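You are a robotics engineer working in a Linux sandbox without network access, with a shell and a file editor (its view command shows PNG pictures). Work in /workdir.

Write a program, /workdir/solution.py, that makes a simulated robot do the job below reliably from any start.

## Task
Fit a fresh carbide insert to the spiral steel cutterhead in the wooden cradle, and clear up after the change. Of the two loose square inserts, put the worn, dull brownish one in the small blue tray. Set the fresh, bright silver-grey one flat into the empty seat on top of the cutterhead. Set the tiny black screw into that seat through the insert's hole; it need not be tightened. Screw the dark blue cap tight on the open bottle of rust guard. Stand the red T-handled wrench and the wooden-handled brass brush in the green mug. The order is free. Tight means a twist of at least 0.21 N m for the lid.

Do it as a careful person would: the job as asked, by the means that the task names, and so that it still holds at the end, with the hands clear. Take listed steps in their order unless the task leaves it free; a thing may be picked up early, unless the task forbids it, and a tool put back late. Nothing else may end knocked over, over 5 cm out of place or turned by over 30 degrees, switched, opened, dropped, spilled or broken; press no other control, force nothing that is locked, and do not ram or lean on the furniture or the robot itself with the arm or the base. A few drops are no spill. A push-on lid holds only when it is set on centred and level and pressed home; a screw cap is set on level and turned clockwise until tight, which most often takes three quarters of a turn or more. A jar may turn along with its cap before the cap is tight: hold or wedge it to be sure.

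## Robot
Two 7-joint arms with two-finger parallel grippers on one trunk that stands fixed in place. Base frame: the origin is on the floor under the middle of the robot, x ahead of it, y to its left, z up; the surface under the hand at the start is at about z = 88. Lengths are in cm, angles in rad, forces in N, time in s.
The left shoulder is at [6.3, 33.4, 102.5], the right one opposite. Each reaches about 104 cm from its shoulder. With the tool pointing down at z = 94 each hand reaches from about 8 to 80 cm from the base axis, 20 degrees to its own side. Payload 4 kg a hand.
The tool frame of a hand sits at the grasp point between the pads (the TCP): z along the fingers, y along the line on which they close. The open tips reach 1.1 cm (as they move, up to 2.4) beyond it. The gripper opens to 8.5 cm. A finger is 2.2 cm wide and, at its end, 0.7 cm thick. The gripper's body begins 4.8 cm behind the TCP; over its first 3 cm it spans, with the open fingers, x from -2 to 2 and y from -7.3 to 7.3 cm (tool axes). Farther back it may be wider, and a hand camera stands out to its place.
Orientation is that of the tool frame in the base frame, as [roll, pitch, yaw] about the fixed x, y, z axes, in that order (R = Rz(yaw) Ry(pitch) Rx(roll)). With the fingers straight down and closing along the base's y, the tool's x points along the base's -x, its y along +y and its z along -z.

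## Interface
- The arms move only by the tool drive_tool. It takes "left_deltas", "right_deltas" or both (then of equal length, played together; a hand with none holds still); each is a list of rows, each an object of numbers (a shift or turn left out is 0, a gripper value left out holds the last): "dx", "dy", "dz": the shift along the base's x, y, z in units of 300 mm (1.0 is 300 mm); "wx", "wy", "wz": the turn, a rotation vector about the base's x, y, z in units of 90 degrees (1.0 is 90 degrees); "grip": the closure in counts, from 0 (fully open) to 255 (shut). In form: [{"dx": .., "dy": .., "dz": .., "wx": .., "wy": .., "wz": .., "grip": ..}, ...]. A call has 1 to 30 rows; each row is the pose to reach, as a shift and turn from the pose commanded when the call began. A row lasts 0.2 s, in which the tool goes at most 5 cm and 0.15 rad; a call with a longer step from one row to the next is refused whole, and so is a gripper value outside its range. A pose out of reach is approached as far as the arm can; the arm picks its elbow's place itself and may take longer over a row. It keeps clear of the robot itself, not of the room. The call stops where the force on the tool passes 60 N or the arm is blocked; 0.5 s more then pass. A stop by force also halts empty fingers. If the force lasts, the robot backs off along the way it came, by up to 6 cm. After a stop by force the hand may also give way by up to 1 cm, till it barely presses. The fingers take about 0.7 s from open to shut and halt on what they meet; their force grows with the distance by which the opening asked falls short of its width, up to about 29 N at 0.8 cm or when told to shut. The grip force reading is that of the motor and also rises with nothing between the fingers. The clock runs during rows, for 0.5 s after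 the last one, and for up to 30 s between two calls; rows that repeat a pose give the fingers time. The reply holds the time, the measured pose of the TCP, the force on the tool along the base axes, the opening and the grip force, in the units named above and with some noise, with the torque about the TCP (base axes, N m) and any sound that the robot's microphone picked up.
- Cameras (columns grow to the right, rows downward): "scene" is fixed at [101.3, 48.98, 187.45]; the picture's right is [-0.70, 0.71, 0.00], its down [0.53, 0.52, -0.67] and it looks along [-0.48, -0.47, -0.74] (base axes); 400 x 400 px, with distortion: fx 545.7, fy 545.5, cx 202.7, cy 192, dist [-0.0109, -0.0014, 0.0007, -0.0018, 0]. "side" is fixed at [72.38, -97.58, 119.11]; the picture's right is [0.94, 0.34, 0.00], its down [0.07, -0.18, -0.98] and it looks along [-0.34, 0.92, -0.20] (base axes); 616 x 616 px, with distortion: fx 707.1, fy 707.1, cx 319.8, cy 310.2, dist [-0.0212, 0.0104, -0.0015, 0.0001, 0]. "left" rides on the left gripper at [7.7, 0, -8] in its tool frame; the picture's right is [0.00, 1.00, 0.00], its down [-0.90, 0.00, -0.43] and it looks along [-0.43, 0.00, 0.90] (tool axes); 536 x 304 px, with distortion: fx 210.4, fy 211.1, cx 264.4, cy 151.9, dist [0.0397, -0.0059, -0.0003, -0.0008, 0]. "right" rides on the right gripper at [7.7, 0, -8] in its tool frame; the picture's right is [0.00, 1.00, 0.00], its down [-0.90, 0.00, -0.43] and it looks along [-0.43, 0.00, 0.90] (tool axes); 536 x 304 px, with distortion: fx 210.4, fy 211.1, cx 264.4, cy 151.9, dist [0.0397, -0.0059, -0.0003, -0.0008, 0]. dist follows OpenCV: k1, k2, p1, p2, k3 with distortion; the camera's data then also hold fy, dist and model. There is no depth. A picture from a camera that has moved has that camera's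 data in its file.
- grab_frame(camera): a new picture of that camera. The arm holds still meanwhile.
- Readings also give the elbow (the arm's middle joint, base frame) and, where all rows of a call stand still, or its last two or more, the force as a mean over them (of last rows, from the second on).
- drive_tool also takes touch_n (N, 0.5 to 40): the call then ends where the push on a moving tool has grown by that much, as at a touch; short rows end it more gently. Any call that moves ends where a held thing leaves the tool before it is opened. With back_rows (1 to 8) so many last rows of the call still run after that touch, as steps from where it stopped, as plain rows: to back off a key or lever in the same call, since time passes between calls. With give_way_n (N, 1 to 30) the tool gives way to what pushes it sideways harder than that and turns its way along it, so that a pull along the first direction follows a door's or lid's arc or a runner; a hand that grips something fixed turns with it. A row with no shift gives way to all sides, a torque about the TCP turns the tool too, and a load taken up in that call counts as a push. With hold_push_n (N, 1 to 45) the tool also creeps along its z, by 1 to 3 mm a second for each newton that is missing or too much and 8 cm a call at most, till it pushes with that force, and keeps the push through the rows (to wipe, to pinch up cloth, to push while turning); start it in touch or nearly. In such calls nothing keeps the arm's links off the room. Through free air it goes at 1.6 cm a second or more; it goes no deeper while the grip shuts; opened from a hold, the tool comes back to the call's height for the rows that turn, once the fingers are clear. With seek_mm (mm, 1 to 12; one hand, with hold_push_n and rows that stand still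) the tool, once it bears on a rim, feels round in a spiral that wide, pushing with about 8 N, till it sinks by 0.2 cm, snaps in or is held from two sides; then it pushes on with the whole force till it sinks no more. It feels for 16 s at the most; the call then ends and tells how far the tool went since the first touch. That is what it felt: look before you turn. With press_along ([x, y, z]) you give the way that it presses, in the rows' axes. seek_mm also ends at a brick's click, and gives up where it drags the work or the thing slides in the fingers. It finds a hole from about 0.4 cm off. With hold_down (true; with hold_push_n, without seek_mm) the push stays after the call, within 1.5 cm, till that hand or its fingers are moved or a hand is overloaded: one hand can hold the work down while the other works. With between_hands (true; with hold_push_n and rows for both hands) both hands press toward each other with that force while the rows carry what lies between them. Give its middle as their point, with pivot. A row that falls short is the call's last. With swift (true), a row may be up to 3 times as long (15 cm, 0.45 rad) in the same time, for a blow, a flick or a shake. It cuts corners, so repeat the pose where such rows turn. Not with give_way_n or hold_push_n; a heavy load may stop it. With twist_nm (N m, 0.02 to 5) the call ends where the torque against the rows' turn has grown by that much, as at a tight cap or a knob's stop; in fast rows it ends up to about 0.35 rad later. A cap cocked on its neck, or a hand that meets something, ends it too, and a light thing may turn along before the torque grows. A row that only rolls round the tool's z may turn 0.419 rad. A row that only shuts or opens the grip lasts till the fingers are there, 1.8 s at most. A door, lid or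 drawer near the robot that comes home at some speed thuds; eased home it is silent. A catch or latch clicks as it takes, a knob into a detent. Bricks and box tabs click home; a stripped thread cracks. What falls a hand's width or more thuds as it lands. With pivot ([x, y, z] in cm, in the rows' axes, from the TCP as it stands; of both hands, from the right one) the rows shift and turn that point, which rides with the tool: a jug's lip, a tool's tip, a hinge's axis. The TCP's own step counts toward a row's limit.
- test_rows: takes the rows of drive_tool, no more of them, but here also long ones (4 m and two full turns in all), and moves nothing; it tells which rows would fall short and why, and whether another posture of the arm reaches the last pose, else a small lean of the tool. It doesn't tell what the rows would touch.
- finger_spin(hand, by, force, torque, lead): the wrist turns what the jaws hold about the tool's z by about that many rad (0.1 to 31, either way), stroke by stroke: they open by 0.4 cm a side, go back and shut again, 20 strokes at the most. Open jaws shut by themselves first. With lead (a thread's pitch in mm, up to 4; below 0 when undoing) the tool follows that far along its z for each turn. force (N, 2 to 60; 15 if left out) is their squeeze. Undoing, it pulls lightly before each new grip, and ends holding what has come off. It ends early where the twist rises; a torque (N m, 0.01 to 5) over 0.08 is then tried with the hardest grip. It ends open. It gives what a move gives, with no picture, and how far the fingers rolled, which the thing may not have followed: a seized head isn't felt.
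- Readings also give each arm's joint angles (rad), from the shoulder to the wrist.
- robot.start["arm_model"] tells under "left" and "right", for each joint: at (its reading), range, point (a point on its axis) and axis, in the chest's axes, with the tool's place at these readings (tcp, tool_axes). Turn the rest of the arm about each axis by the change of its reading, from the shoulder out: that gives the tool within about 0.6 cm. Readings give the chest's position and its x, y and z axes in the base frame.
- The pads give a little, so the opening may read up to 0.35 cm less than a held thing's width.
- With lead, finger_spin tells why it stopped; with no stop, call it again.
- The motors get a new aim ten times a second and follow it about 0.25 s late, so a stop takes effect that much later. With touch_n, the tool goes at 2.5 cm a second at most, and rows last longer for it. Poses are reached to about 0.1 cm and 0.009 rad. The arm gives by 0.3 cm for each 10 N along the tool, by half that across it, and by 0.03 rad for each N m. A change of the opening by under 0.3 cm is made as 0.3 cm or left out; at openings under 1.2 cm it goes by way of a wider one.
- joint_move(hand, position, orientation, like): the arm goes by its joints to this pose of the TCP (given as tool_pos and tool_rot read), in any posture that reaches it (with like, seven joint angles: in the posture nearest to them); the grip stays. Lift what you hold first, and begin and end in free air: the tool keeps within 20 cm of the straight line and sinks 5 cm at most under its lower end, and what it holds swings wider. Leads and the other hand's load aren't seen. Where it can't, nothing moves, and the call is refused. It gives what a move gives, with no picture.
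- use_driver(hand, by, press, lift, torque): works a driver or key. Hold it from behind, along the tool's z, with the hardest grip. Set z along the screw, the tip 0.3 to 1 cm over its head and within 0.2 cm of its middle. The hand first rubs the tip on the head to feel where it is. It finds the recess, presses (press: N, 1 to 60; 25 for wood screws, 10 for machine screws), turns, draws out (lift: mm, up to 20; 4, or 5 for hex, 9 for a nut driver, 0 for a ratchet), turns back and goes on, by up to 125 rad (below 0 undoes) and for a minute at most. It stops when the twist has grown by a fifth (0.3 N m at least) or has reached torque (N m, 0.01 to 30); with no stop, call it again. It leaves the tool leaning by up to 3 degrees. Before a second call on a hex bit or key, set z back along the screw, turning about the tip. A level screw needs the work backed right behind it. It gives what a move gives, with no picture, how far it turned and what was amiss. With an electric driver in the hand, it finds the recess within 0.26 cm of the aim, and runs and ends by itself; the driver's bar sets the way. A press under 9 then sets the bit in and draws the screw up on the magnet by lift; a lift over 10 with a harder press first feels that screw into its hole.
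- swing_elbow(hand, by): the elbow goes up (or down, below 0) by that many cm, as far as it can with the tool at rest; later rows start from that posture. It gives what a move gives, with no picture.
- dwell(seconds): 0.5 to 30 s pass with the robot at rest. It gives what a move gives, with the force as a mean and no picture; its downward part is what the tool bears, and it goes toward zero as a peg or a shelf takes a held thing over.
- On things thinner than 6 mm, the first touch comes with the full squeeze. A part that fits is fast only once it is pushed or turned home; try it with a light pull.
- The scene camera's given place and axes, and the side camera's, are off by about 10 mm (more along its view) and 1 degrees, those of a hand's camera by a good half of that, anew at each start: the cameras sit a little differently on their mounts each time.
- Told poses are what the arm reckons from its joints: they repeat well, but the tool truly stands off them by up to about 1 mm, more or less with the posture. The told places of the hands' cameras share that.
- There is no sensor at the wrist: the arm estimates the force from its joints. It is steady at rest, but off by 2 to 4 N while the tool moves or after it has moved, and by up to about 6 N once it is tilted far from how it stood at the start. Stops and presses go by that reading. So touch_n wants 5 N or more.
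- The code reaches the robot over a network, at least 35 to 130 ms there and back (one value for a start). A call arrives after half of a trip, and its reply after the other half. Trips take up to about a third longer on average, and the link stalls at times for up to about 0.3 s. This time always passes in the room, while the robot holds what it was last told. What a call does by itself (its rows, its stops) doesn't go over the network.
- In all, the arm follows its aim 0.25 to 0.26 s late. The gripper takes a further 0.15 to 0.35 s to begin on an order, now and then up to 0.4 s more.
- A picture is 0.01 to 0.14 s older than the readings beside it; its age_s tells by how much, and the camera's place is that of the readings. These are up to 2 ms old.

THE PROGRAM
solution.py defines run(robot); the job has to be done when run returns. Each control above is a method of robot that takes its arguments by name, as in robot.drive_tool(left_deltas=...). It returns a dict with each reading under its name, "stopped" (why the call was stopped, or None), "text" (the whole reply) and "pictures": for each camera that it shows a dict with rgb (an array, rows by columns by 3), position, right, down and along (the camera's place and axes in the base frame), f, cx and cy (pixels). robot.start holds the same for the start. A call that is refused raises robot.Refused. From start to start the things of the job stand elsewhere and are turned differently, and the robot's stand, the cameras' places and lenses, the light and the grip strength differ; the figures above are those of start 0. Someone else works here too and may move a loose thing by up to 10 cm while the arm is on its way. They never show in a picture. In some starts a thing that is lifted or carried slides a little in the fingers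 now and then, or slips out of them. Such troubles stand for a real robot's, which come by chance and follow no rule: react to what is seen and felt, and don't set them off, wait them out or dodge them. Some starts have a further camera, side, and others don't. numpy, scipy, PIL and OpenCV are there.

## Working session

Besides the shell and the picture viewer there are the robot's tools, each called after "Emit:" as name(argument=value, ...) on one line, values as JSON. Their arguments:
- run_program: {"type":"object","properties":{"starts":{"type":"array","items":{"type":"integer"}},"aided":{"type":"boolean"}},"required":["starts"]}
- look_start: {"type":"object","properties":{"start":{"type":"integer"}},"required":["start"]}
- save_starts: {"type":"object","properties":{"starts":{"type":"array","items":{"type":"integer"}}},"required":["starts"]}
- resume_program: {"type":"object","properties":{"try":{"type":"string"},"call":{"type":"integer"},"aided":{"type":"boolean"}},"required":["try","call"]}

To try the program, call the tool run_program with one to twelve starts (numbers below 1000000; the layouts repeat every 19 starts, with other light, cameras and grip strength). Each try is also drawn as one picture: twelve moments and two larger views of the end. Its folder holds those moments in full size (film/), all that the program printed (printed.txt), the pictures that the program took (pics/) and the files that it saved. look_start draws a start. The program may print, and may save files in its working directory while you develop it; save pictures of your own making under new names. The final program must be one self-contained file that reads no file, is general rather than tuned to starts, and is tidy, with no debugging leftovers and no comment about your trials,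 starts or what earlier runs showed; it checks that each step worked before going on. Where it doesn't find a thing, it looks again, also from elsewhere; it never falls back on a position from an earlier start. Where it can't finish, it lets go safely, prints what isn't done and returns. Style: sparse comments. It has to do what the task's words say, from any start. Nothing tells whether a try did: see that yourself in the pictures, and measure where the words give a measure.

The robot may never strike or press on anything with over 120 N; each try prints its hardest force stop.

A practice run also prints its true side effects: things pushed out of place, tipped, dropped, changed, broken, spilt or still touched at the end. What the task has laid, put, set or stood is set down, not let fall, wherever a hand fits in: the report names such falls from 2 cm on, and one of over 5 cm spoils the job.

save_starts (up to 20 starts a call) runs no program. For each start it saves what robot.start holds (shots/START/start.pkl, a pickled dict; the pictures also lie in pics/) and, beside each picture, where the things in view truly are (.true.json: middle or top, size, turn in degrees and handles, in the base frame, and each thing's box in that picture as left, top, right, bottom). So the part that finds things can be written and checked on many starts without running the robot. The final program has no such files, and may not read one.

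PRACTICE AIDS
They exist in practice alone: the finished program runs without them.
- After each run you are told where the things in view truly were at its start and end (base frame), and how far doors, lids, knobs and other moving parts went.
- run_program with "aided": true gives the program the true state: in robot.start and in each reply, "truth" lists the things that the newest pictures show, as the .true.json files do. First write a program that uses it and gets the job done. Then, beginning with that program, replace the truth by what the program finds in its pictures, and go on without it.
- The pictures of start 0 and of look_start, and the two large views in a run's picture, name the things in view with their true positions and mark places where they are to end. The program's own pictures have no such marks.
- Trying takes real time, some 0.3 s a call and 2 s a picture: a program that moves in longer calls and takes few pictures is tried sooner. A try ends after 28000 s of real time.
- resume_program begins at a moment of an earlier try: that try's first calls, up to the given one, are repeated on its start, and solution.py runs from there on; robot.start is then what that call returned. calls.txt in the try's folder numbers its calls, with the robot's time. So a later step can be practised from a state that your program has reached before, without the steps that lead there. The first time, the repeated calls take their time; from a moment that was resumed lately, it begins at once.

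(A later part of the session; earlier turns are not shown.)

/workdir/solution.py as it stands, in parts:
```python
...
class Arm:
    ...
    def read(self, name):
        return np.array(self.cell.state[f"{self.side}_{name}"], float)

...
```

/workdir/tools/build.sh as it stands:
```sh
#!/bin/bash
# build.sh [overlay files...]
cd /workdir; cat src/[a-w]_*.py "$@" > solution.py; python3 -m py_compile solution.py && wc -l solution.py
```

```bash
cd /workdir; sed -n 1,290p src/g_job.py
```

```text
Plan = namedtuple("Plan", "score arm pose width direct name spot toppled", defaults=(False,))
TIPS_DOWN = BENCH + 2.38
OPENINGS = {"worn": 2.3, "fresh": 2.3, "screw": 1.9, "cap": 4.6}
RELEASES = {"worn": 2.3, "fresh": 1.9, "screw": 1.5, "cap": 5.0, "wrench": 1.4, "brush": 4.5}


def rod_grasps(name, spot):
    """Ways to grip a lying tool: (TCP pose, opening, whether it can be stood up from there)."""
    frame, level = frame_of(spot), frame_of(spot._replace(roll=0.0))[1]

    def grasp(point, R, width, thick, aside=0.0, depth=0.8):
        point, R = moved(np.array(point), frame) + level[:, 1] * aside, level @ R
        corners = np.array([(x, y, fingertip(thick) - 0.4) for x in (-0.7, 0.7) for y in (-1, 1)]) * [1, width / 2 + 0.7, 1] @ R.T
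        limits = (UP, point[2] - BENCH - 0.2), (level[:, 2], depth)
        advance = min(((corners @ up).min() - 0.4 + room) / -(R[:, 2] @ up) for up, room in limits)
        return (point + R[:, 2] * advance, R), width

    def swung(roll, tilt, flip):
        return turn([roll, 0, 0]) @ turn([0, tilt, 0]) @ attitude(flip)

    for flip in (0, PI):
        if name == "wrench":
            for (x, tilt), roll in product(((7.6, 0.68), (7.85, 0.56)), (0, 0.15, -0.15)):
                yield *grasp((x, 0, 0), swung(roll, tilt, flip), 2.0, 0.55), True
            for x, tilt in product((7.0, 4.0), (0, -0.3, -0.6)):
                yield *grasp((x, 0, (x - 11) * SHAFT_SLOPE), swung(0, tilt, flip), 2.0, 0.55), False
            for y, roll in product((-2.4, 2.4), (0, 0.35, -0.35, 0.65, -0.65)):
                yield *grasp((11, y, 0), swung(roll, 0, flip + PI / 2), 3.6, 2.0), False
            continue
        thick = 1.1 + 0.7 * abs(math.sin(spot.roll))
        for x, tilt, roll in product((14.0, 17.5, 11.5, 9.0), (0.65, 0.45, 0.25, 0.0, -0.4), (0, 0.22, -0.22)):
            yield *grasp((x, 0, 0), swung(roll, tilt, flip), thick + 1.2, thick), x > 11 and tilt >= 0
        for tilt, roll in product((0.0, 0.4, -0.4), (0.36, -0.36)):
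            if thick > 1.5:
                yield *grasp((3.8, 1.3, 0), swung(roll, tilt, flip), 2.4, 1.2, depth=1.1), False
            else:
                for x in (9.0, 12.0, 16.0):
                    yield *grasp((x, 0, 0), swung(roll, tilt, flip), 4.0, thick, -2.6 * roll), False


def aligned(grasp):
    """The brush's frame in the hand once the pads have turned its flat sides to them and centred it."""
    p, R = grasp
    R = R @ turn([wrap(math.atan2(R[1, 2], R[1, 1]), PI / 2), 0, 0])
    return p * [1, 0, 1], R


class Job(Cell):
    """The steps of the job."""

    def __init__(self, robot):
        super().__init__(robot)
        self.misses, self.overturned = [], False

    def goal_poses(self, name):
        """Tool poses at which a small thing can be set into its place."""
        if name == "worn":
            tray = self.find("tray")
            return [(at_height(tray.p, TIPS_DOWN + 0.3), attitude(tray.yaw + a)) for a in around(8)]
        if name == "cap":
            return [(self.find("bottle").p + UP * 2, attitude(a)) for a in around(8)]
        seat = self.find("seat")
        return [(seat.p + UP * 2.6, attitude(seat.yaw + a)) for a in (PI / 2, -PI / 2)]

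    def goal_pose(self, name, arm):
        skip = {"worn": "tray", "cap": "bottle"}.get(name, "seat"), name
        return best((arm.ease([pose, raised(pose, 4)], OPENINGS[name], skip=skip), pose) for pose in self.goal_poses(name))

    def misses_at(self, pose):
        return sum(norm(pose[0] - p) < 1.5 and norm(pose[1] - R) < 0.5 for p, R in self.misses)

    def access(self, arm, name, spot, pose, width):
        """How well the arm can come down to this grip on a small thing and see it on the way."""
        poses = [raised(pose, 0.5), backed(pose, 3), raised(backed(pose, 3), 2.5)]
        ease = arm.ease(poses, width, skip=(name,))
        if ease < -3:
            return ease
        screened = 1 - min(arm.outlook(each, spot.p, (name,)) for each in poses[1:])
        return ease - 0.5 * (ease < 0.15) - 1.5 * screened - 0.25 * self.misses_at(pose)

    def plan_small(self, name, spot):
        plans, width = [], OPENINGS[name]
        for arm in self.arms:
            there = self.goal_pose(name, arm)[0]
            if name == "cap":
                there = min(there, self.holds(arm.other)[0][0])
            for yaw, lean in product(spot.yaw + around(4 if name in ("worn", "fresh") else 16), (0, 0.22, -0.22, 0.42, -0.42)):
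                R = attitude(yaw, lean)
                corner = R @ [-0.6 * np.sign(lean), 0, TIPS_DOWN - BENCH - 0.5]
                pose = at_height(spot.p, BENCH + 0.5) - corner, R
                here = self.access(arm, name, spot, pose, width)
                direct = there > -1 and not lean
                score = here + 0.5 * min(there, 1.1) if direct else min(here, 0.6) - 0.3 - 0.3 * abs(lean) - (there < -1)
                plans.append(Plan(score, arm, pose, width, direct, name, spot._replace(yaw=yaw)))
        return best(plans)

    def plan_toppled(self, name, spot):
        """Here a direct grip turns the insert over, or the screw from its head onto its side or from there onto its foot."""
        if name == "fresh":
            grips = [(yaw, attitude(yaw, 0.9), (-0.8, 0, 2.15), 0.2, True) for yaw in spot.yaw + around(4)]
        elif spot.pitch > 2.5:
            grips = [(yaw, attitude(yaw, -0.45), (0.15, 0, 2.39), 0.42, True) for yaw in around(16)]
        else:
            grips = [(spot.yaw, attitude(spot.yaw + flip, lean), (-0.7 * np.sign(lean), 0, 2.05), ON_SIDE[0], lean > 0.8)
                     for flip, lean in ((PI, 0.87), *product((0, PI), (0, 0.4, -0.4)))]
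        plans, width = [], OPENINGS[name]
        for arm, (yaw, R, contact, high, direct) in product(self.arms, grips):
            pose = at_height(spot.p, BENCH + high) - R @ contact, R
            ease = self.access(arm, name, spot, pose, width)
            plans.append(Plan(ease - 0.9 * (not direct), arm, pose, width, direct, name, spot._replace(yaw=yaw), True))
        return best(plans)

    def holds(self, arm, company=False):
        """Poses for a hand round the bottle, each with its ease, the best first."""
        bottle = self.find("bottle")
        poses = [(at_height(bottle.p, BENCH + high), attitude(yaw, PI / 2 - slant))
                 for yaw in around(24) for high, slant in ((7.5, 0.25), (7.0, 0.42))]
        return ranked((arm.ease([pose, backed(pose, 6), backed(pose, 11)], WIDE, NOTHING, ("bottle", "cap"), 3.0, company), pose)
                      for pose in poses)

    def stand_frame(self, name, facing):
        """Where to stand a tool for a hand that points along facing: (room on the way down, frame)."""
        floor, ahead = at_height(self.find("mug").p, BENCH + MUG_FLOOR + 0.2), heading(facing)
        upright = np.array([UP, np.cross(-ahead, UP), -ahead]).T
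        if name == "wrench":
            return 1.0, (floor - ahead * 3.0 + upright[:, 1] * 0.8, turn(np.cross(UP, ahead) * 0.54) @ upright)
        section = RODS[name][RODS[name][:, 0] < 1.0]
        feet = (floor - upright @ section[:, :3].mean(0) * [1, 1, 0] + heading(around(18)) * np.arange(0.3, 2.2, 0.3)[:, None, None]).reshape(-1, 1, 1, 3)
        passing = feet + np.outer(np.arange(0, 12, 0.6), UP)[:, None] + section[:, :3] @ upright.T
        rooms = (self.distance(passing, only=("mug", "wrench")) - section[:, 3]).min((1, 2))
        return rooms.max(), (feet[rooms.argmax(), 0, 0], upright)

    def plan_stand(self, name, arm, grip):
        """The best tool pose for standing up a tool that is held at grip (the TCP in its frame)."""
        options = []
        for facing in around(24):
            pose = compose((self.find("mug").p - UP * 8.6, np.array([UP, np.cross(UP, heading(facing)), -heading(facing)]).T), grip)
            if name == "brush" and min(arm.chain.comfort(pose), arm.chain.comfort(raised(pose, 12))) < 0:
                continue
            room, frame = self.stand_frame(name, facing)
            pose = compose(frame, grip)
            poses = [raised(pose, by) for by in (0, 4, 8, 12)] + [backed(pose, by) for by in (1.5, 3, 7)]
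            ease = arm.ease(poses, RELEASES[name], skip=(name,), want=0.25 if name == "wrench" else 1.5)
            turning = 0.05 * norm(pose[1] - arm.pose[1]) if arm.held else 0.0
            options.append((ease - 1.5 * max(0.0, 0.7 - room) - turning, pose))
        return best(options or [(-9.0, None)])

    def plan_rod(self, name, spot):
        plans = []
        for arm, (pose, width, direct) in product(self.arms, rod_grasps(name, spot)):
            ease = arm.ease([pose, backed(pose, 3), raised(backed(pose, 3), 3)], width, skip=(name,), want=1.0)
            plans.append(Plan(ease - 0.7 * self.misses_at(pose), arm, pose, width, direct, name, spot))
        plans = ranked(plans)
        options = [plans[0]._replace(score=plans[0].score - 1.5, direct=False)]
        for plan in [plan for plan in plans if plan.direct and plan.score > 0]:
            if plan.score <= best(options).score:
                break
            grip = compose(invert(frame_of(spot)), plan.pose)
            score = min(plan.score, self.plan_stand(name, plan.arm, grip)[0])
            if score > -0.15:
                options.append(plan._replace(score=score))
            if score > 0.8:
                break
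        return best(options)

    def plan(self, name, spot):
        if name in RODS:
            return self.plan_rod(name, spot)
        toppled = spot.pitch > 0.5 or name == "fresh" and self.overturned
        return self.plan_toppled(name, spot) if toppled else self.plan_small(name, spot)

    def approach(self, name):
        """Bring a hand close over a thing, looking again as it comes; returns the plan to grip it."""
        for _ in range(6):
            plan = self.plan(name, self.inspect_screw() if name == "screw" else self.find(name))
            if plan.score < -2.2:
                break
            arm = plan.arm
            grip = compose(invert(frame_of(plan.spot)), plan.pose)
            arm.other.park()
            arm.grip(plan.width)
            arm.go(raised(backed(plan.pose, 3), 2.5))
            for high in (3.0, 1.8):
                seen = self.sight(name, arm)
                if seen is None or apart(seen.p, plan.spot.p) > 1.2:
                    break
                seen = seen._replace(yaw=plan.spot.yaw + wrap(seen.yaw - plan.spot.yaw, SYMMETRY[name]))
                if abs(seen.yaw - plan.spot.yaw) > 0.3:
                    break
                plan = plan._replace(spot=seen, pose=compose(frame_of(seen), grip))
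                if high < 2:
                    return plan
                arm.line(backed(plan.pose, 2.0), 1.5)
            arm.line(raised(arm.pose, 3))
        raise Trouble(f"no way to get at the {name}")

    def squeeze_lightly(self, arm, size, ask, least, **options):
        """Close on a tiny part with little force: a hard grip shoots it out."""
        floor = arm.pose[0][2]
        for _ in range(7):
            arm.grip(size + 0.4, 4, **options)
            arm.grip(ask, 4, **options)
            if least < arm.squeeze < 12 or arm.pose[0][2] > floor + 0.17:
                return
            ask, least = ask + (0.02 if arm.squeeze >= 12 else -0.02), 0.85 * least
        if arm.squeeze >= 12:
            arm.grip(ask, 4, **options)

    def take(self, name):
        """Grip a thing and lift it a little; returns the arm that holds it."""
        plan = self.approach(name)
        arm, pose = plan.arm, plan.pose
        self.misses.append(pose)
        if name in ("worn", "fresh"):
            arm.settle(raised(pose, 0.5))
            arm.feel(-UP * 1.2)
            self.squeeze_lightly(arm, INSERT_SIDE - 0.05, INSERT_SIDE - 0.08, 3.0, **({} if plan.toppled else {"hold_push_n": 5}))
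        elif name == "screw":
            arm.settle(raised(pose, 0.4 if plan.toppled else 0.28))
            if plan.toppled:
                arm.feel(-UP, force=5.0)
            if plan.spot.pitch == ON_HEAD[1]:
                arm.grip(0.0)
            else:
                self.squeeze_lightly(arm, SCREW_WIDE, SCREW_WIDE - 0.1, 0.8)
        else:
            pose = raised(pose, 0.25 if name == "cap" else 0.1)
            if not arm.feel(pose[0] - arm.pose[0], 0.3, 8.0):
                arm.settle(pose, 0.1)
            if norm(arm.pose[0] - pose[0]) < 0.6:
                arm.grip(0.0)
            if not 0.25 < arm.opening < plan.width - 0.4:
                self.lose(name, frame_of(plan.spot))
                raise Trouble(f"the fingers do not get round the {name}")
        arm.held = plan
        arm.grasp = compose(invert((at_height(pose[0], arm.pose[0][2]), pose[1])), frame_of(plan.spot))
        if name == "brush":
            arm.grasp = aligned(arm.grasp)
        del self.spots[name], self.shapes[name]
        arm.line(raised(backed(pose, 1.5), 1.5), 0.5)
        self.check_load(arm)
        self.misses.pop()
        if name not in RODS:
            self.measure_load(arm)
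        return arm

    def let_go(self, arm, width=None):
        arm.grip(width or RELEASES[arm.held.name], 3)
        arm.held = None
        return spot_at(compose(arm.pose, arm.grasp))

    def lay_down(self, arm, spot):
        """Set the held thing on the bench as it lay before."""
        held = arm.held
        pose = compose(frame_of(spot), invert(arm.grasp))
        arm.go(raised(pose, 2.0))
        arm.line(raised(pose, 0.6), 0.7)
        arm.feel(-UP * 1.2)
        self.let_go(arm, held.width)
        arm.line(raised(backed(pose, 3), 2), 1.0)
        self.note(held.name, spot)
        if held.toppled and held.name == "fresh":
            self.lose("fresh", frame_of(spot))

    def relay_spot(self, arm):
        """A bare place within this arm's reach from which the held thing can be taken to its goal."""
        held, grip = arm.held, invert(arm.grasp)
        body = RODS.get(held.name, np.array([[0, 0, 0.5, 2.0]]))
        high, roll = min(RESTS.get(held.name, [(TOPS[held.name], 0.0)]), key=lambda rest: abs(wrap(rest[1] - held.spot.roll)))
        pitch, yaws, options = 0.0, around(8) if held.name in RODS else [held.spot.yaw], []
        if held.toppled and held.name == "fresh":
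            (high, pitch), yaws = (1.34, 1.55), held.spot.yaw + around(8)
        elif held.toppled:
            high, pitch = ON_SIDE if not held.direct else (1.25, 1.82) if held.spot.pitch == ON_HEAD[1] else (SCREW_TALL, 0.1)
            yaws = held.spot.yaw + around(8)
        for x, y, yaw in product(range(30, 72, 3), range(-45, 46, 3), yaws):
            spot = Spot(np.array([x, y, BENCH + high]), yaw, pitch=pitch, roll=roll)
            balls = placed(body, frame_of(spot))
            room = (self.distance(balls[:, :3]) - balls[:, 3]).min()
            if room > 1.2:
                ease = arm.ease([compose(frame_of(spot), grip)], held.width)
                if ease > 0.3:
                    options.append((min(room, 3.5) - 0.04 * apart(spot.p, held.spot.p) - 0.1 * abs(wrap(yaw - held.spot.yaw)), spot))
        tried = [(-0.15, held.spot)]
        for _, spot in ranked(options):
            if all(apart(spot.p, other.p) > 5 or spot.yaw != other.yaw for _, other in tried[1:]):
                plan = self.plan(held.name, spot._replace(pitch=0.0) if held.name == "fresh" else spot)
                tried.append((plan.score if plan.direct else -9.0, spot))
```

```bash
cd /workdir; sed -n 290,540p src/g_job.py
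```

```text
                tried.append((plan.score if plan.direct else -9.0, spot))
                if tried[-1][0] > 0.5 or len(tried) > 100:
                    break
        spot = best(tried)[1]
        if spot is held.spot:
            raise Trouble(f"no place to hand the {held.name} on")
        return spot

    def fetch(self, name):
        """Take a thing in a grip that can bring it to its goal, by way of the bench if need be."""
        for _ in range(5):
            arm = self.take(name)
            plan = arm.held
            if name == "fresh":
                # With its bevelled sides it feels narrower when it lies upside down.
                self.overturned = not plan.toppled and arm.opening < INSERT_SIDE - 0.07
            if plan.direct and not plan.toppled and not (name == "fresh" and self.overturned):
                return arm
            self.lay_down(arm, self.relay_spot(arm))
        raise Trouble(f"no grip brings the {name} to its place")

    def hover(self, arm, target, high):
        """Carry the held thing over its goal and see the goal there."""
        name = arm.held.name
        for _ in range(4):
            before, (ease, pose) = self.find(target), self.goal_pose(name, arm)
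            if ease < -1:
                break
            arm.go(raised(pose, high))
            seen = self.sight(target, arm)
            if seen and apart(seen.p, before.p) < 1.5:
                return pose[0] + seen.p - before.p, turn(UP * wrap(seen.yaw - before.yaw, SYMMETRY[target])) @ pose[1]
        raise Trouble(f"no way to bring the {name} to the {target}")

    def discard_worn(self):
        arm = self.fetch("worn")
        pose = self.hover(arm, "tray", 4.0)
        self.check_load(arm)
        arm.line(raised(pose, 0.7), 1.0)
        arm.feel(-UP * 1.4)
        spot = self.let_go(arm)
        arm.line(raised(pose, 3.0), 1.0)
        self.confirm("worn", arm, spot, 0.6)

    def lower_to_seat(self, arm, ahead, aside=0.0):
        """Touch the held part down this far off the seat's middle; returns the pose with the fingertips on its shoulder."""
        pose = self.hover(arm, "seat", 3.5)
        arm.line((pose[0] + UP * 3.5 - heading(self.find("seat").yaw) * 8, pose[1]), 1.5)
        self.measure_load(arm)
        arm.line(raised(pose, 3.5), 1.5)
        arm.line(raised(pose, 1.6), 1.0)
        seat = self.sight("seat", arm) or self.find("seat")
        self.check_load(arm)
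        aim = seat.p + heading(seat.yaw) * ahead + pose[1][:, 0] * (aside - arm.grasp[0][0])
        pose = at_height(aim, pose[0][2]), pose[1]
        arm.settle(raised(pose, 0.55), 0.05)
        arm.feel(-UP * 1.2, force=5.0)
        return pose

    def seat_insert(self):
        """Lay the insert just clear of the seat's shoulder, then slide it home under the fingertips."""
        arm = self.fetch("fresh")
        pose, seat = self.lower_to_seat(arm, 0.25), self.find("seat")
        home, ahead = seat._replace(p=seat.p + UP * INSERT_THICK), heading(seat.yaw)
        expected = home._replace(p=at_height(self.let_go(arm).p, home.p[2]))
        for slides in range(4):
            arm.line(raised(pose, 2.0), 0.7)
            arm.grip(RELEASES["fresh"])
            off = self.confirm("fresh", arm, expected, 0.5).p - home.p
            if slides and norm(off) < 0.07 + 0.06 * slides:
                return
            arm.grip(0.0)
            arm.settle((at_height(home.p + off + ahead * 0.25, pose[0][2] + 0.45), pose[1]), 0.08)
            arm.feel(-UP, force=5.0)
            end = arm.pose[0] - off - ahead * 0.15, pose[1]
            arm.play(sweep(arm.pose, end, 0.1) + [end], hold_push_n=5)
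            expected = home
        self.last["fresh"] = home.p
        raise Trouble("the insert does not slide home")

    def seat_screw(self):
        """Set the screw in and give it a turn; it has caught its thread if it stays under a light pull."""
        arm = self.fetch("screw")
        plan = arm.held
        for aside in (0.0, 0.15, -0.15):
            pose, seat = self.lower_to_seat(arm, 0.0, aside), self.find("seat")
            self.let_go(arm)
            arm.settle(raised(pose, 0.2), 0.08)
            self.call("finger_spin", hand=arm.side, by=2 * PI, force=4, lead=0.8)
            self.squeeze_lightly(arm, SCREW_WIDE, SCREW_WIDE - 0.1, 0.8)
            arm.line(raised(arm.pose, 0.8), 0.2)
            arm.line(raised(arm.pose, 1.2), 0.7)
            if arm.squeeze < 0.6:
                arm.grip(RELEASES["screw"])
                arm.go(raised(pose, 2.0))
                return self.confirm("screw", arm, seat._replace(p=seat.p + UP * SCREW_TALL), 0.2)
            arm.held = plan
        raise Trouble("the screw does not catch in the seat")

    def steady_bottle(self, holder):
        """Close the free hand round the bottle, watched by the hand that hovers over it."""
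        holder.grip(WIDE)
        for _ in range(4):
            before, poses = self.find("bottle"), [pose for ease, pose in self.holds(holder, True)[:10] if ease > -0.5]
            if not poses:
                break
            pose = next((pose for pose in poses if holder.can_go(backed(pose, 11))), poses[0])
            holder.go(backed(pose, 11))
            seen = self.sight("bottle", holder.other)
            if seen and apart(seen.p, before.p) < 1.0:
                pose = pose[0] + seen.p - before.p, pose[1]
                holder.line(pose, 1.5)
                for width in (BOTTLE_WIDE + 0.5, 0.0):
                    holder.grip(width)
                if abs(holder.opening - BOTTLE_WIDE) < 0.8:
                    return pose
                holder.grip(WIDE)
                holder.line(backed(pose, 11), 1.5)
            self.hover(holder.other, "bottle", 7.0)
        raise Trouble("no way to hold the bottle")

    def set_cap_on(self, arm, pose):
        """Lower the cap from this pose over the neck, feeling round where it catches on the rim; returns the neck's top."""
        for again in (False, True):
            if again:
                arm.line(pose, 1.5)
            neck = (self.sight("bottle", arm) or self.find("bottle")).p
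            self.check_load(arm)
            arm.settle((neck - pose[1][:, 0] * arm.grasp[0][0] + UP * 3.2, pose[1]), 0.08)
            arm.feel(-UP * 2.5, 0.15)
            if compose(arm.pose, arm.grasp)[0][2] > neck[2] + 1.0:
                arm.play([arm.pose] * 2, hold_push_n=8, seek_mm=4)
            if compose(arm.pose, arm.grasp)[0][2] < neck[2] + 1.0:
                break
        return neck

    def screw_on(self, arm, neck):
        """Turn the cap till it is tight; one that jams early is cocked and is undone again. Returns whether it worked."""
        rolled = 0.0
        for _ in range(5):
            reply = self.call("finger_spin", hand=arm.side, by=8.0, force=25, torque=0.35, lead=3.0)
            rolled += abs(reply["fingers rolled"])
            if "twist" in reply["text"]:
                if rolled > 2.8:
                    return True
                self.call("finger_spin", hand=arm.side, by=-rolled - 2.0, force=40, lead=-3.0)
                rolled = 0.0
            arm.grip(OPENINGS["cap"])
            arm.settle((neck + UP * 1.65, arm.pose[1]), 0.1)
        return False

    def close_bottle(self):
        arm = self.fetch("cap")
        self.hover(arm, "bottle", 7.0)
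        hold = self.steady_bottle(arm.other)
        neck = self.set_cap_on(arm, arm.pose)
        tight = self.screw_on(arm, neck)
        self.let_go(arm)
        arm.line(raised(arm.pose, 6), 1.5)
        arm.other.grip(WIDE)
        arm.other.line(backed(hold, 11), 1.5)
        self.confirm("cap", arm, Spot(neck + UP * 0.35), 0.4)
        if not tight:
            raise Trouble("the cap is not tight")

    def stand(self, name):
        arm = self.fetch(name)
        for _ in range(4):
            grasp, before = arm.grasp, self.find("mug")
            ease, pose = self.plan_stand(name, arm, invert(grasp))
            if ease < -0.45:
                break
            inward = unit(at_height(compose(pose, grasp)[1][:, 0], 0)) * (0.9 if name == "wrench" else 0.0)
            above = pose[0] + inward + UP * 12, pose[1]
            if not arm.can_go(above):
                arm.other.park()
            arm.go(above)
            self.look_at(before.p + UP * 3, 28, arm.other, ways=(pose[1][:, 1], -pose[1][:, 1]))
            seen = self.sight("mug", arm.other)
            self.check_load(arm)
            self.measure_load(arm, [arm.other.look()])
            if seen is None or apart(seen.p, before.p) > 1.0 or norm(arm.grasp[0] - grasp[0]) > 0.8:
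                continue
            pose = pose[0] + seen.p - before.p - pose[1] @ (arm.grasp[0] - grasp[0]), pose[1]
            arm.line((pose[0] + inward + UP * 11.5, pose[1]), 1.0)
            if not arm.feel(-UP * 9.5, 0.45):
                arm.line(raised(pose, 1.2), 0.5)
                arm.feel(-UP * 2.4, force=12.0 if name == "wrench" else 6.0)
                self.let_go(arm)
                arm.line(backed(pose, 7), 1.0)
                return self.confirm_standing(name, arm)
            arm.line((pose[0] + inward + UP * 12, pose[1]), 1.5)
        raise Trouble(f"no way to stand the {name} in the mug")

    def recover(self):
        """Get the hands into free air and set down what is still held."""
        for arm in self.arms:
            if not arm.held and arm.pose[0][2] < BENCH + 22:
                arm.grip(WIDE if arm.opening > 4.5 else max(arm.opening, 2.3))
                arm.play(sweep(arm.pose, backed(arm.pose, 11 if arm.opening > 6 else 5), 1.5))
        for arm in self.arms:
            for fresh_place in (False, True):
                if arm.held:
                    with suppress(Trouble):
                        arm.other.park()
                        self.lay_down(arm, self.relay_spot(arm) if fresh_place else arm.held.spot)
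            if arm.held:
                arm.feel(UP * (BENCH - arm.pose[0][2]), 0.5)
                self.lose(arm.held.name, frame_of(self.let_go(arm)))
                arm.play(sweep(arm.pose, backed(arm.pose, 5), 1.5))

    def attempt(self, name, step):
        """Try a step till it works; returns whether it did."""
        for _ in range(8):
            try:
                step()
                return True
            except Trouble as trouble:
                print(trouble)
            with suppress(Trouble):
                self.recover()
            try:
                self.find(name)
            except Trouble as trouble:
                print(trouble)
                break
        return False

    def work(self):
        """Do the job; returns the things that are not in their places."""
        steps = {"cap": self.close_bottle, "worn": self.discard_worn, "fresh": self.seat_insert, "screw": self.seat_screw,
                 **{name: partial(self.stand, name) for name in RODS}}
        with suppress(Trouble):
            for arm in self.arms:
                arm.reset()
            self.survey(TOPS)
        left = []
        for name, step in steps.items():
            if name == "screw" and "fresh" in left or not self.attempt(name, step):
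                left.append(name)
        for arm in self.arms:
            with suppress(Trouble):
                arm.park()
        return left


def run(robot):
    left = Job(robot).work()
    print(f"not done: {', '.join(left)}" if left else "all done")
```

```bash
cd /workdir; cat src/e_sight.py
```

```text
TOPS = {"cap": CAP_TALL, "bottle": BOTTLE_TALL, "tray": TRAY_TALL, "mug": MUG_TALL, "seat": SEAT_HIGH,
        "worn": INSERT_THICK, "fresh": INSERT_THICK, "screw": SCREW_TALL, "wrench": 0.97, "brush": 0.9}
SPECKS = ("worn", "fresh", "screw")
WHOLE_BENCH = (52.0, 0.0), (38.0, 66.0)
LEAST_SHARE = {"cap": 0.7, "bottle": 0.5, "tray": 0.6, "mug": 0.6, "seat": 0.85, "wrench": 0.6, "brush": 0.6,
               "worn": 0.4, "fresh": 0.4, "screw": 0.5}


def looks_of(name):
    """Convex parts of a thing in its spot's frame, each with its paint: (those to scan for, those to fit)."""
    if name == "cap":
        body = drum(CAP_WIDE / 2 - 0.04, 0.1 - CAP_TALL, 0)
        return [("navy", body), ("black", body)], [("black", body), ("tone", disc(CAP_WIDE / 2 - 0.04))]
    if name == "bottle":
        body, shoulder = ("black", drum(BOTTLE_WIDE / 2, -BOTTLE_TALL, -5.9)), disc(BOTTLE_WIDE / 2, -5.9)
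        return ([body, ("navy", shoulder)],
                [body, ("navy", np.vstack([shoulder, disc(2.3, -4.0), disc(1.17)])), ("dark", disc(1.02))])
    if name == "tray":
        parts = [("blue", brick((-4.1, 4.1), (-2.85, 2.85), (0.2 - TRAY_TALL, 0), 0.4))]
        return parts, parts
    if name == "mug":
        wall = np.vstack([disc(MUG_WIDE / 2 + 0.1, -0.3), disc(MUG_WIDE / 2 - 0.1, 0.3 - MUG_TALL)])
        return [("green", wall)], [("tone", wall), ("light", disc(MUG_WIDE / 2))]
    if name == "wrench":
        shaft = drum(0.26, -9.85, -1)[:, ::-1] @ turn([0, SHAFT_SLOPE, 0])
        parts = [("red", drum(0.97, -3.9, 3.9)[:, [0, 2, 1]] + [11, 0, 0]), ("dark", shaft + [11, 0, 0])]
        return parts, parts
    if name == "brush":
        head, handle = (brick(xs, (-0.55, 0.55), (-0.8, 0.8), 0.3) for xs in ((0, 7.3), (6.7, 20)))
        bristles = brick((0.5, 7), (0.55, 2.0), (-0.6, 0.6))
        return [("tan", np.vstack([head, handle])), ("brass", bristles)], [("tan", handle), ("tan", np.vstack([head, bristles]))]
    if name in SPECKS:
        head = [("dark", np.vstack([disc(SCREW_WIDE / 2 - 0.08), disc(0.2, -0.35)]))]
        plate = [("tone", brick((-0.75, 0.75), (-0.75, 0.75), (0, 0))), ("tone", disc(0.48))]
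        return [("edgy", disc(0.8))], head if name == "screw" else plate
    helix = turn(UP * HELIX).T
    heads = [("dark", moved(disc(0.45, 3.2), (np.array([0, 1.98 * k, -2.975]), turn([0, 0.226 * k, 0]))) @ helix)
             for k in (-3, -2, -1, 1, 2, 3)]
    return [("steel", brick((-3, 3), (-7.3, 7.3), (-3.0, -2.0)) @ helix)] + heads[:5], heads


def lying(parts, spot):
    """Parts pitched and rolled as in a spot."""
    return [(paint, corners @ frame_of(spot._replace(yaw=0.0))[1].T) for paint, corners in parts]


def bench_grid(window, pace):
    return np.stack(np.meshgrid(*(np.arange(c - h, c + h, pace) for c, h in zip(*window)), [0.0], indexing="ij"), -1)[:, :, 0]


def overhead(views, paint, points):
    """The sum of a paint at these points over the views, and how many of them see each point."""
    total = count = np.zeros(points.shape[:2], np.float32)
    for view in views:
        pixels = view.project(points)
        seen = sample(view.free, pixels)
        total, count = total + seen * sample(view.paints[paint], pixels), count + seen
    return total, count


def stencil(corners, pace):
    """A kernel for the mean over a part's footprint less the mean just round it."""
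    reach = int((np.abs(corners[:, :2]).max() + 2) / pace)
    fine = np.zeros((8 * reach + 4,) * 2, np.float32)
    cv2.fillConvexPoly(fine, cv2.convexHull(np.round(4 * (corners[:, 1::-1] / pace + reach) + 1.5).astype(np.int32)), 1)
    inside = cv2.resize(fine, None, fx=0.25, fy=0.25, interpolation=cv2.INTER_AREA)
    band = cv2.GaussianBlur(inside, (0, 0), min(0.7 / pace, 0.3 * math.sqrt(inside.sum()))) * (1 - inside)
    return inside / inside.sum() - band / band.sum()


def scan(views, parts, top, period, window, count, pace=0.3):
    """The places in a window of the bench where the views look most like these parts."""
    border = max(np.linalg.norm(corners[:, :2], axis=1).max() for _, corners in parts) + 1.5
    grid, layers = bench_grid((window[0], np.add(window[1], border)), pace), []
    for paint, corners in parts:
        low, high = corners[:, 2].min(), corners[:, 2].max()
        total, seen = overhead(views, paint, grid + UP * (top + (min(low + 1.5, (low + high) / 2))))
        layers.append((total / np.maximum(seen, 1), corners))
    yaws = np.arange(0, period, PI / 30)
    scores = np.array([np.prod([
        np.maximum(cv2.filter2D(layer, -1, stencil(corners @ turn(UP * yaw).T, pace), borderType=cv2.BORDER_CONSTANT), 0.02)
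        for layer, corners in layers], axis=0) for yaw in yaws]) ** (1 / len(layers))
    merit, spots = np.where((np.abs(grid[..., :2] - window[0]) <= window[1]).all(-1), scores.max(0), -9), []
    for _ in range(count):
        at = np.unravel_index(merit.argmax(), merit.shape)
        spots.append(Spot(grid[at] + UP * top, yaws[scores[:, at[0], at[1]].argmax()], float(merit[at])))
        merit[np.linalg.norm(grid - grid[at], axis=-1) < 1.6] = -9
    return spots


def fitted(name, views, spot, propped=False):
    """The spot with its outline laid on the views' edges, scored by how much of it is there."""
    reaches = (4, 3, 2, 1.5) if name in ("seat", *SPECKS) else (8, 5, 3, 2, 1.5)
    slack = (1.5, 1.5, 0, 0, 0, 0 if name in ("cap", "bottle", "mug", "screw") else 0.2)
    if propped:
        slack, reaches = (1.5, 1.5, 2.0, 0.3, 0.2, 0.2), (16, 12, *reaches)
    (p, R), share = snap(views, lying(looks_of(name)[1], spot), (spot.p, turn(UP * spot.yaw)), slack, reaches)
    return spot_at((p, R @ frame_of(spot._replace(yaw=0.0))[1]), share)


def slid_fit(name, views, spot):
    """The spot of a lying tool that may have been shifted along its length."""
    spots = [fitted(name, views, spot._replace(p=spot.p + frame_of(spot)[1][:, 0] * slide)) for slide in np.arange(-6, 7)]
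    return best((each.score - 0.04 * min(norm(each.p - spot.p), 1.5), each) for each in spots)[1]


def swung_fit(name, views, frame, tool):
    """The frame of a held tool that may have slid or swung between the pads, and the share of its outline seen."""
    along, across = frame[1][:, 0], unit(np.cross(frame[1][:, 0], tool[1][:, 1]))
    pads = frame[0] + along * ((backed(tool, -1.5)[0] - frame[0]) @ along), np.array([along, np.cross(across, along), across]).T
    inside, options = compose(invert(pads), frame), []
    parts = [(paint, moved(corners, inside)) for paint, corners in looks_of(name)[1]]
    for swing, slide in product(np.arange(-4, 5) * 0.15, np.arange(-2, 3) * 1.4):
        start = compose(pads, (np.array([slide, 0, 0]), turn([0, swing, 0])))
        pivot, share = snap(views, parts, start, (1, 0.1, 0.5, 0.1, 0.1, 0), (10, 6, 4, 3, 2))
        found = compose(pivot, inside)
        in_sight = sum(sample(view.free, view.project(placed(RODS[name], found)[None, :, :3])).mean() for view in views)
        options.append((share * math.sqrt(in_sight) - 0.3 * abs(swing) - 0.025 * norm(pivot[0] - pads[0]), found, share))
    return best(options)[1:]


def handle_yaw(views, mug):
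    """Where the mug's handle stands out; the spot's own yaw if the views do not tell."""
    views = [view.without([drum(MUG_WIDE / 2 + 0.2, -MUG_TALL, 0) + mug.p]) for view in views]
    yaws, arc = mug.yaw + around(60), np.linspace(-1.2, 1.2, 11)
    points = mug.p + heading(yaws)[:, None] * (4.6 + 2.5 * np.cos(arc))[:, None] + UP * (2.4 * np.sin(arc) - 4.0)[:, None]
    total, seen = overhead(views, "green", points)
    merit = gaussian_filter1d(total.sum(1) / (seen.sum(1) + 3), 1.0, mode="wrap")
    return yaws[merit.argmax()] if merit.max() > 0.25 else mug.yaw


def ring_tones(views, centres, angles):
    """Darkness and coolness on four rings round each centre against the ground about it, and how rough that is."""
    radii = np.array([0.1, 0.4, 0.62, 0.88, 1.35])
    points = centres[:, None] + (radii[:, None, None] * heading(angles)).reshape(-1, 3)
    tones, rough, total = 0.0, 1.0, 1.0
    for view in views:
        if not sample(view.free, view.project(centres.mean(0)[None, None])):
            continue
        pixels = view.project(points)
        free, tone = (sample(image, pixels).reshape(len(centres), len(radii), len(angles), -1)
                      for image in (view.free, view.paints["tone"]))
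        outer, clear = tone[:, -1], free[:, -1] > 0.99
        ground = (outer * clear).sum(1) / (clear.sum(1) + 1e-6)
        steps = np.linalg.norm((outer - np.roll(outer, 1, 1)) * clear * np.roll(clear, 1, 1) * [1, 2], axis=-1).mean(1)
        steps += 0.5 * ramp(np.linalg.norm((ground - [0.2, 0]) * [0.3, 1], axis=-1), 0.2, 0.5)
        weight = ramp(free.mean((1, 2, 3)), 0.6, 0.95) / (np.median(steps) + 0.02) ** 2
        tones = tones + weight[:, None, None, None] * (tone - ground[:, None, None]) * (free > 0.99)
        rough, total = rough + weight * steps, total + weight
    total = total * np.ones(len(centres))
    return tones * np.ones((len(centres), len(radii), len(angles), 2)) / total[:, None, None, None], rough / total


def examine(name, views, p):
    """The best place near p for a tiny thing, scored from 0 to 1 by how much it looks like one."""
    centres, angles = bench_grid((p[:2], (0.66, 0.66)), 0.06).reshape(-1, 3) + UP * (BENCH + TOPS[name]), around(24)
    tones, rough = ring_tones(views, centres, angles)
    rings = tones.mean(2)
    dark, face = rings[..., 0].T, (rings[:, 2] - rings[:, 3]) * [1, 2]
    rim, edge = dark[1] - (dark[0] + dark[2]) / 2, np.linalg.norm(face, axis=1)
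    at = np.argmax(dark[0] + dark[1] - dark[2] if name == "screw" else rim + edge)
    plain = ramp(rough[at], 0.09, 0.04)
    if name == "screw":
        blot = ramp(dark[0, at], 0.5, 0.85) * ramp(dark[1, at], 0.2, 0.4) * ramp(edge[at], 0.45, 0.3)
        return Spot(centres[at], 0.0, plain * blot * ramp(abs(dark[3, at]), 0.3, 0.15))
    corners = tones[at, 3] @ (face[at] * [1, 2]) @ np.exp(4j * angles)
    cool = rings[at, 2, 1]
    kind = ramp(cool, 0.07, 0.17) if name == "fresh" else ramp(cool, 0.2, 0.11) * ramp(dark[1, at], 0.1, 0.2)
    even = ramp(np.abs(tones[at, 2, :, 0] - dark[2, at]).mean(), 0.3, 0.18)
    return Spot(centres[at], np.angle(corners) / 4 + PI / 4, plain * even * kind * ramp(rim[at] + edge[at], 0.08, 0.2))


def recognise(views, p, names=SPECKS):
    """Which of the tiny things lies near p: (name, spot)."""
    guesses = [(name, examine(name, views, p)) for name in names]
    spots = [(name, guess.score, fitted(name, views, guess)) for name, guess in guesses if guess.score > 0.2]
    options = [(merit * spot.score, name, spot) for name, merit, spot in spots if spot.score > 0.62]
    merit, name, spot = best(options or [(0.0, None, Spot(p))])
    return name, spot._replace(score=merit)


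def sightings(name, views, window, count, props=(0.0,)):
    """The places in a window of the bench where the views show a thing, flat or propped this high, with their merits."""
    if name in SPECKS:
        guesses = scan(views, looks_of(name)[0], BENCH + INSERT_THICK, 1e-6, window, 3 * count)
        return [(spot.score, spot) for kind, spot in (recognise(views, guess.p) for guess in guesses)
                if kind == name and spot.score > LEAST_SHARE[name]]
    found, period = [], {"seat": PI, "mug": 1e-6}.get(name, SYMMETRY[name])
    for prop in props:
        for high, roll in RESTS.get(name, [(TOPS[name], 0.0)]):
            parts = lying(looks_of(name)[0], Spot(np.zeros(3), roll=roll))
            for guess in scan(views, parts, BENCH + high + prop, period, window, count):
                spot = fitted(name, views, guess._replace(yaw=wrap(guess.yaw, period), roll=roll), prop > 0)
                sunk = prop and min(z - radius for *_, z, radius in placed(RODS[name], frame_of(spot))) < BENCH - 0.4
                if spot.score > LEAST_SHARE[name] and not sunk:
                    found.append((guess.score * (spot.score - 0.08 * (prop > 0)) ** 2, spot))
        if any(spot.score > 0.82 for _, spot in found):
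            break
    return found


def screw_fit(views, spots, reach=0.9, pace=0.04):
    """The one of these spots of the screw, shifted within reach, whose silhouette the views show best."""
    options, rim = [], round(reach / pace)
    for spot in spots:
        grid = bench_grid((spot.p[:2], (1.6 + reach,) * 2), pace) + UP * spot.p[2]
        shared, total = 0.0, 0.1 / pace ** 2
        for view in views:
            free, seen = (sample(image, view.project(grid)) for image in (view.free, view.paints["soot"]))
            shape = np.zeros_like(seen)
            for corners in (np.vstack([drum(SCREW_WIDE / 2, -0.06, 0), disc(SHANK / 2, -0.34)]), drum(SHANK / 2, -SCREW_TALL, 0)):
                rays = moved(corners, frame_of(spot)) - view.position
                flat = view.position + rays * (spot.p[2] - view.position[2]) / rays[:, 2:] - grid[0, 0]
                cv2.fillConvexPoly(shape, cv2.convexHull(np.round(flat[:, 1::-1] * 16 / pace).astype(np.int32)), 1, shift=4)
            shape = cv2.GaussianBlur(shape, (0, 0), 0.06 / pace)[rim:-rim, rim:-rim]
            near = ramp(cv2.GaussianBlur(shape, (0, 0), 0.25 / pace), 0.03, 0.15)
            shared = shared + 2 * cv2.matchTemplate(free * seen, shape, cv2.TM_CCORR)
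            total = total + cv2.matchTemplate(free, shape ** 2, cv2.TM_CCORR) + cv2.matchTemplate(free * seen ** 2, near, cv2.TM_CCORR)
        match = shared / total
        at = np.unravel_index(match.argmax(), match.shape)
        options.append((match[at], spot._replace(p=spot.p + np.r_[np.subtract(at, rim) * pace, 0], score=float(match[at]))))
    return best(options)[1]


def screw_seated(view, screw):
    """Whether the dark screw fills the insert's hole and stands out of it."""
    (p, _), share = snap([view], [("dark", drum(0.47, -0.52, 0))], frame_of(screw), (1.5, 1.5, 0, 0, 0, 0), (4, 3, 2, 1.5))
    head, face = (np.median(sample(view.paints["dark"], view.project(ring[None] + p)))
                  for ring in (disc(0.2, -0.22), disc(0.65, -0.52)))
    return share > 0.55 and apart(p, screw.p) < 0.2 and 2 * head - face > 1.7


def bodies_of(name, frame, margin=0.3):
    """Convex bodies that cover a thing."""
    return [moved(np.vstack(shells(np.c_[corners, np.full(len(corners), margin)])), frame)
            for _, corners in looks_of(name)[1]]


def carve(views, known, pace=0.5):
    """Distance to all that stands on the bench and is not of its wood in any view, known shapes aside."""
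    grid = bench_grid(WHOLE_BENCH, pace)
    layers = [overhead(views, "wood", grid + UP * (BENCH + 0.7 + pace * level)) for level in range(7)]
    solid = np.logical_and.accumulate([(seen > 0.9) & (wood < 0.3 + 0.05 * seen) for wood, seen in layers])
    solid &= np.min([shape(grid + UP * BENCH) for shape in known], axis=0) > 1.5
    solid = np.array([cv2.morphologyEx(layer.astype(np.uint8), cv2.MORPH_OPEN, np.ones((3, 3))) for layer in solid])
    field = distance_transform_edt(np.pad(solid, ((0, 30), (0, 0), (0, 0))) == 0) * pace - pace / 2
    origin = grid[0, 0] + UP * (BENCH + 0.7)

    def distance(points):
        cells = np.moveaxis((points - origin)[..., [2, 0, 1]] / pace, -1, 0).reshape(3, -1)
        return map_coordinates(field, cells, order=1, mode="nearest").reshape(points.shape[:-1])
    return distance


def standing(name, views, mug):
    """The likeliest frame of a tool that stands in the mug, and how much of its upper part is seen there."""
    feet, heads = ((heading(around(count)) * np.array(radii)[:, None, None]).reshape(-1, 3)
                   for count, radii in ((18, (0.8, 2.0, 3.1)), (30, (0.5, 1.3, 2.1, 2.9, 3.7, 4.5))))
    along = (heads + UP * 10 - feet[:, None]).reshape(-1, 3)
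    across = np.cross(UP, along) + [1e-6, 0, 0]
    frames = np.stack([axis / np.linalg.norm(axis, axis=1, keepdims=True) for axis in (along, across, np.cross(along, across))], -1)
    feet = np.repeat(feet, len(heads), 0) + at_height(mug.p, BENCH + MUG_FLOOR + 0.2)
    marks = RODS[name][RODS[name][:, 0] > 10.5]
    marks = (marks[:, None, :3] + 0.55 * marks[:, None, 3:] * np.vstack([np.eye(3), -np.eye(3)])).reshape(-1, 3)
    total, seen = overhead(views, "red" if name == "wrench" else "tan", feet[:, None] + marks @ frames.transpose(0, 2, 1))
    merit = total.sum(1) / np.maximum(seen.sum(1), 1.5 * len(marks))
    at = merit.argmax()
    return (feet[at], frames[at]), merit[at]
```

```bash
cd /workdir; tools/build.sh; python3 - <<'E'
import ast,re,collections
src=open('solution.py').read()
t=ast.parse(src)
names=collections.Counter(re.findall(r'[A-Za-z_][A-Za-z_0-9]*',src))
defs=set()
for n in ast.walk(t):
    if isinstance(n,(ast.FunctionDef,ast.ClassDef)): defs.add(n.name)
    if isinstance(n,(ast.Import,ast.ImportFrom)):
        for a in n.names: defs.add(a.asname or a.name)
    if isinstance(n,ast.Name) and isinstance(n.ctx,ast.Store): defs.add(n.id)
    if isinstance(n,ast.Attribute) and isinstance(n.ctx,ast.Store): defs.add(n.attr)
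print('once:',sorted(d for d in defs if names[d]<2))
# unused locals/args
for f in ast.walk(t):
    if isinstance(f,ast.FunctionDef):
        st={n.id for n in ast.walk(f) if isinstance(n,ast.Name) and isinstance(n.ctx,ast.Store)}|{a.arg for a in f.args.args}
        ld={n.id for n in ast.walk(f) if isinstance(n,ast.Name) and isinstance(n.ctx,ast.Load)}
        u=st-ld-{'_','self'}
        if u: print(f.name,u)
L=src.splitlines()
print(len(L),'lines; >120:',sum(len(l)>120 for l in L),'>130:',sum(len(l)>130 for l in L), 'max',max(map(len,L)))
E
python3 -c "import pyflakes" ; python3 -c "import black"; python3 -c "import pycodestyle"
```

```text
1763 solution.py
once: ['run']
confirm_standing {'arm'}
1763 lines; >120: 44 >130: 9 max 154Traceback (most recent call last):
  File "<string>", line 1, in <module>
    import pyflakes
ModuleNotFoundError: No module named 'pyflakes'
Traceback (most recent call last):
  File "<string>", line 1, in <module>
    import black
ModuleNotFoundError: No module named 'black'
Traceback (most recent call last):
  File "<string>", line 1, in <module>
    import pycodestyle
ModuleNotFoundError: No module named 'pycodestyle'
```

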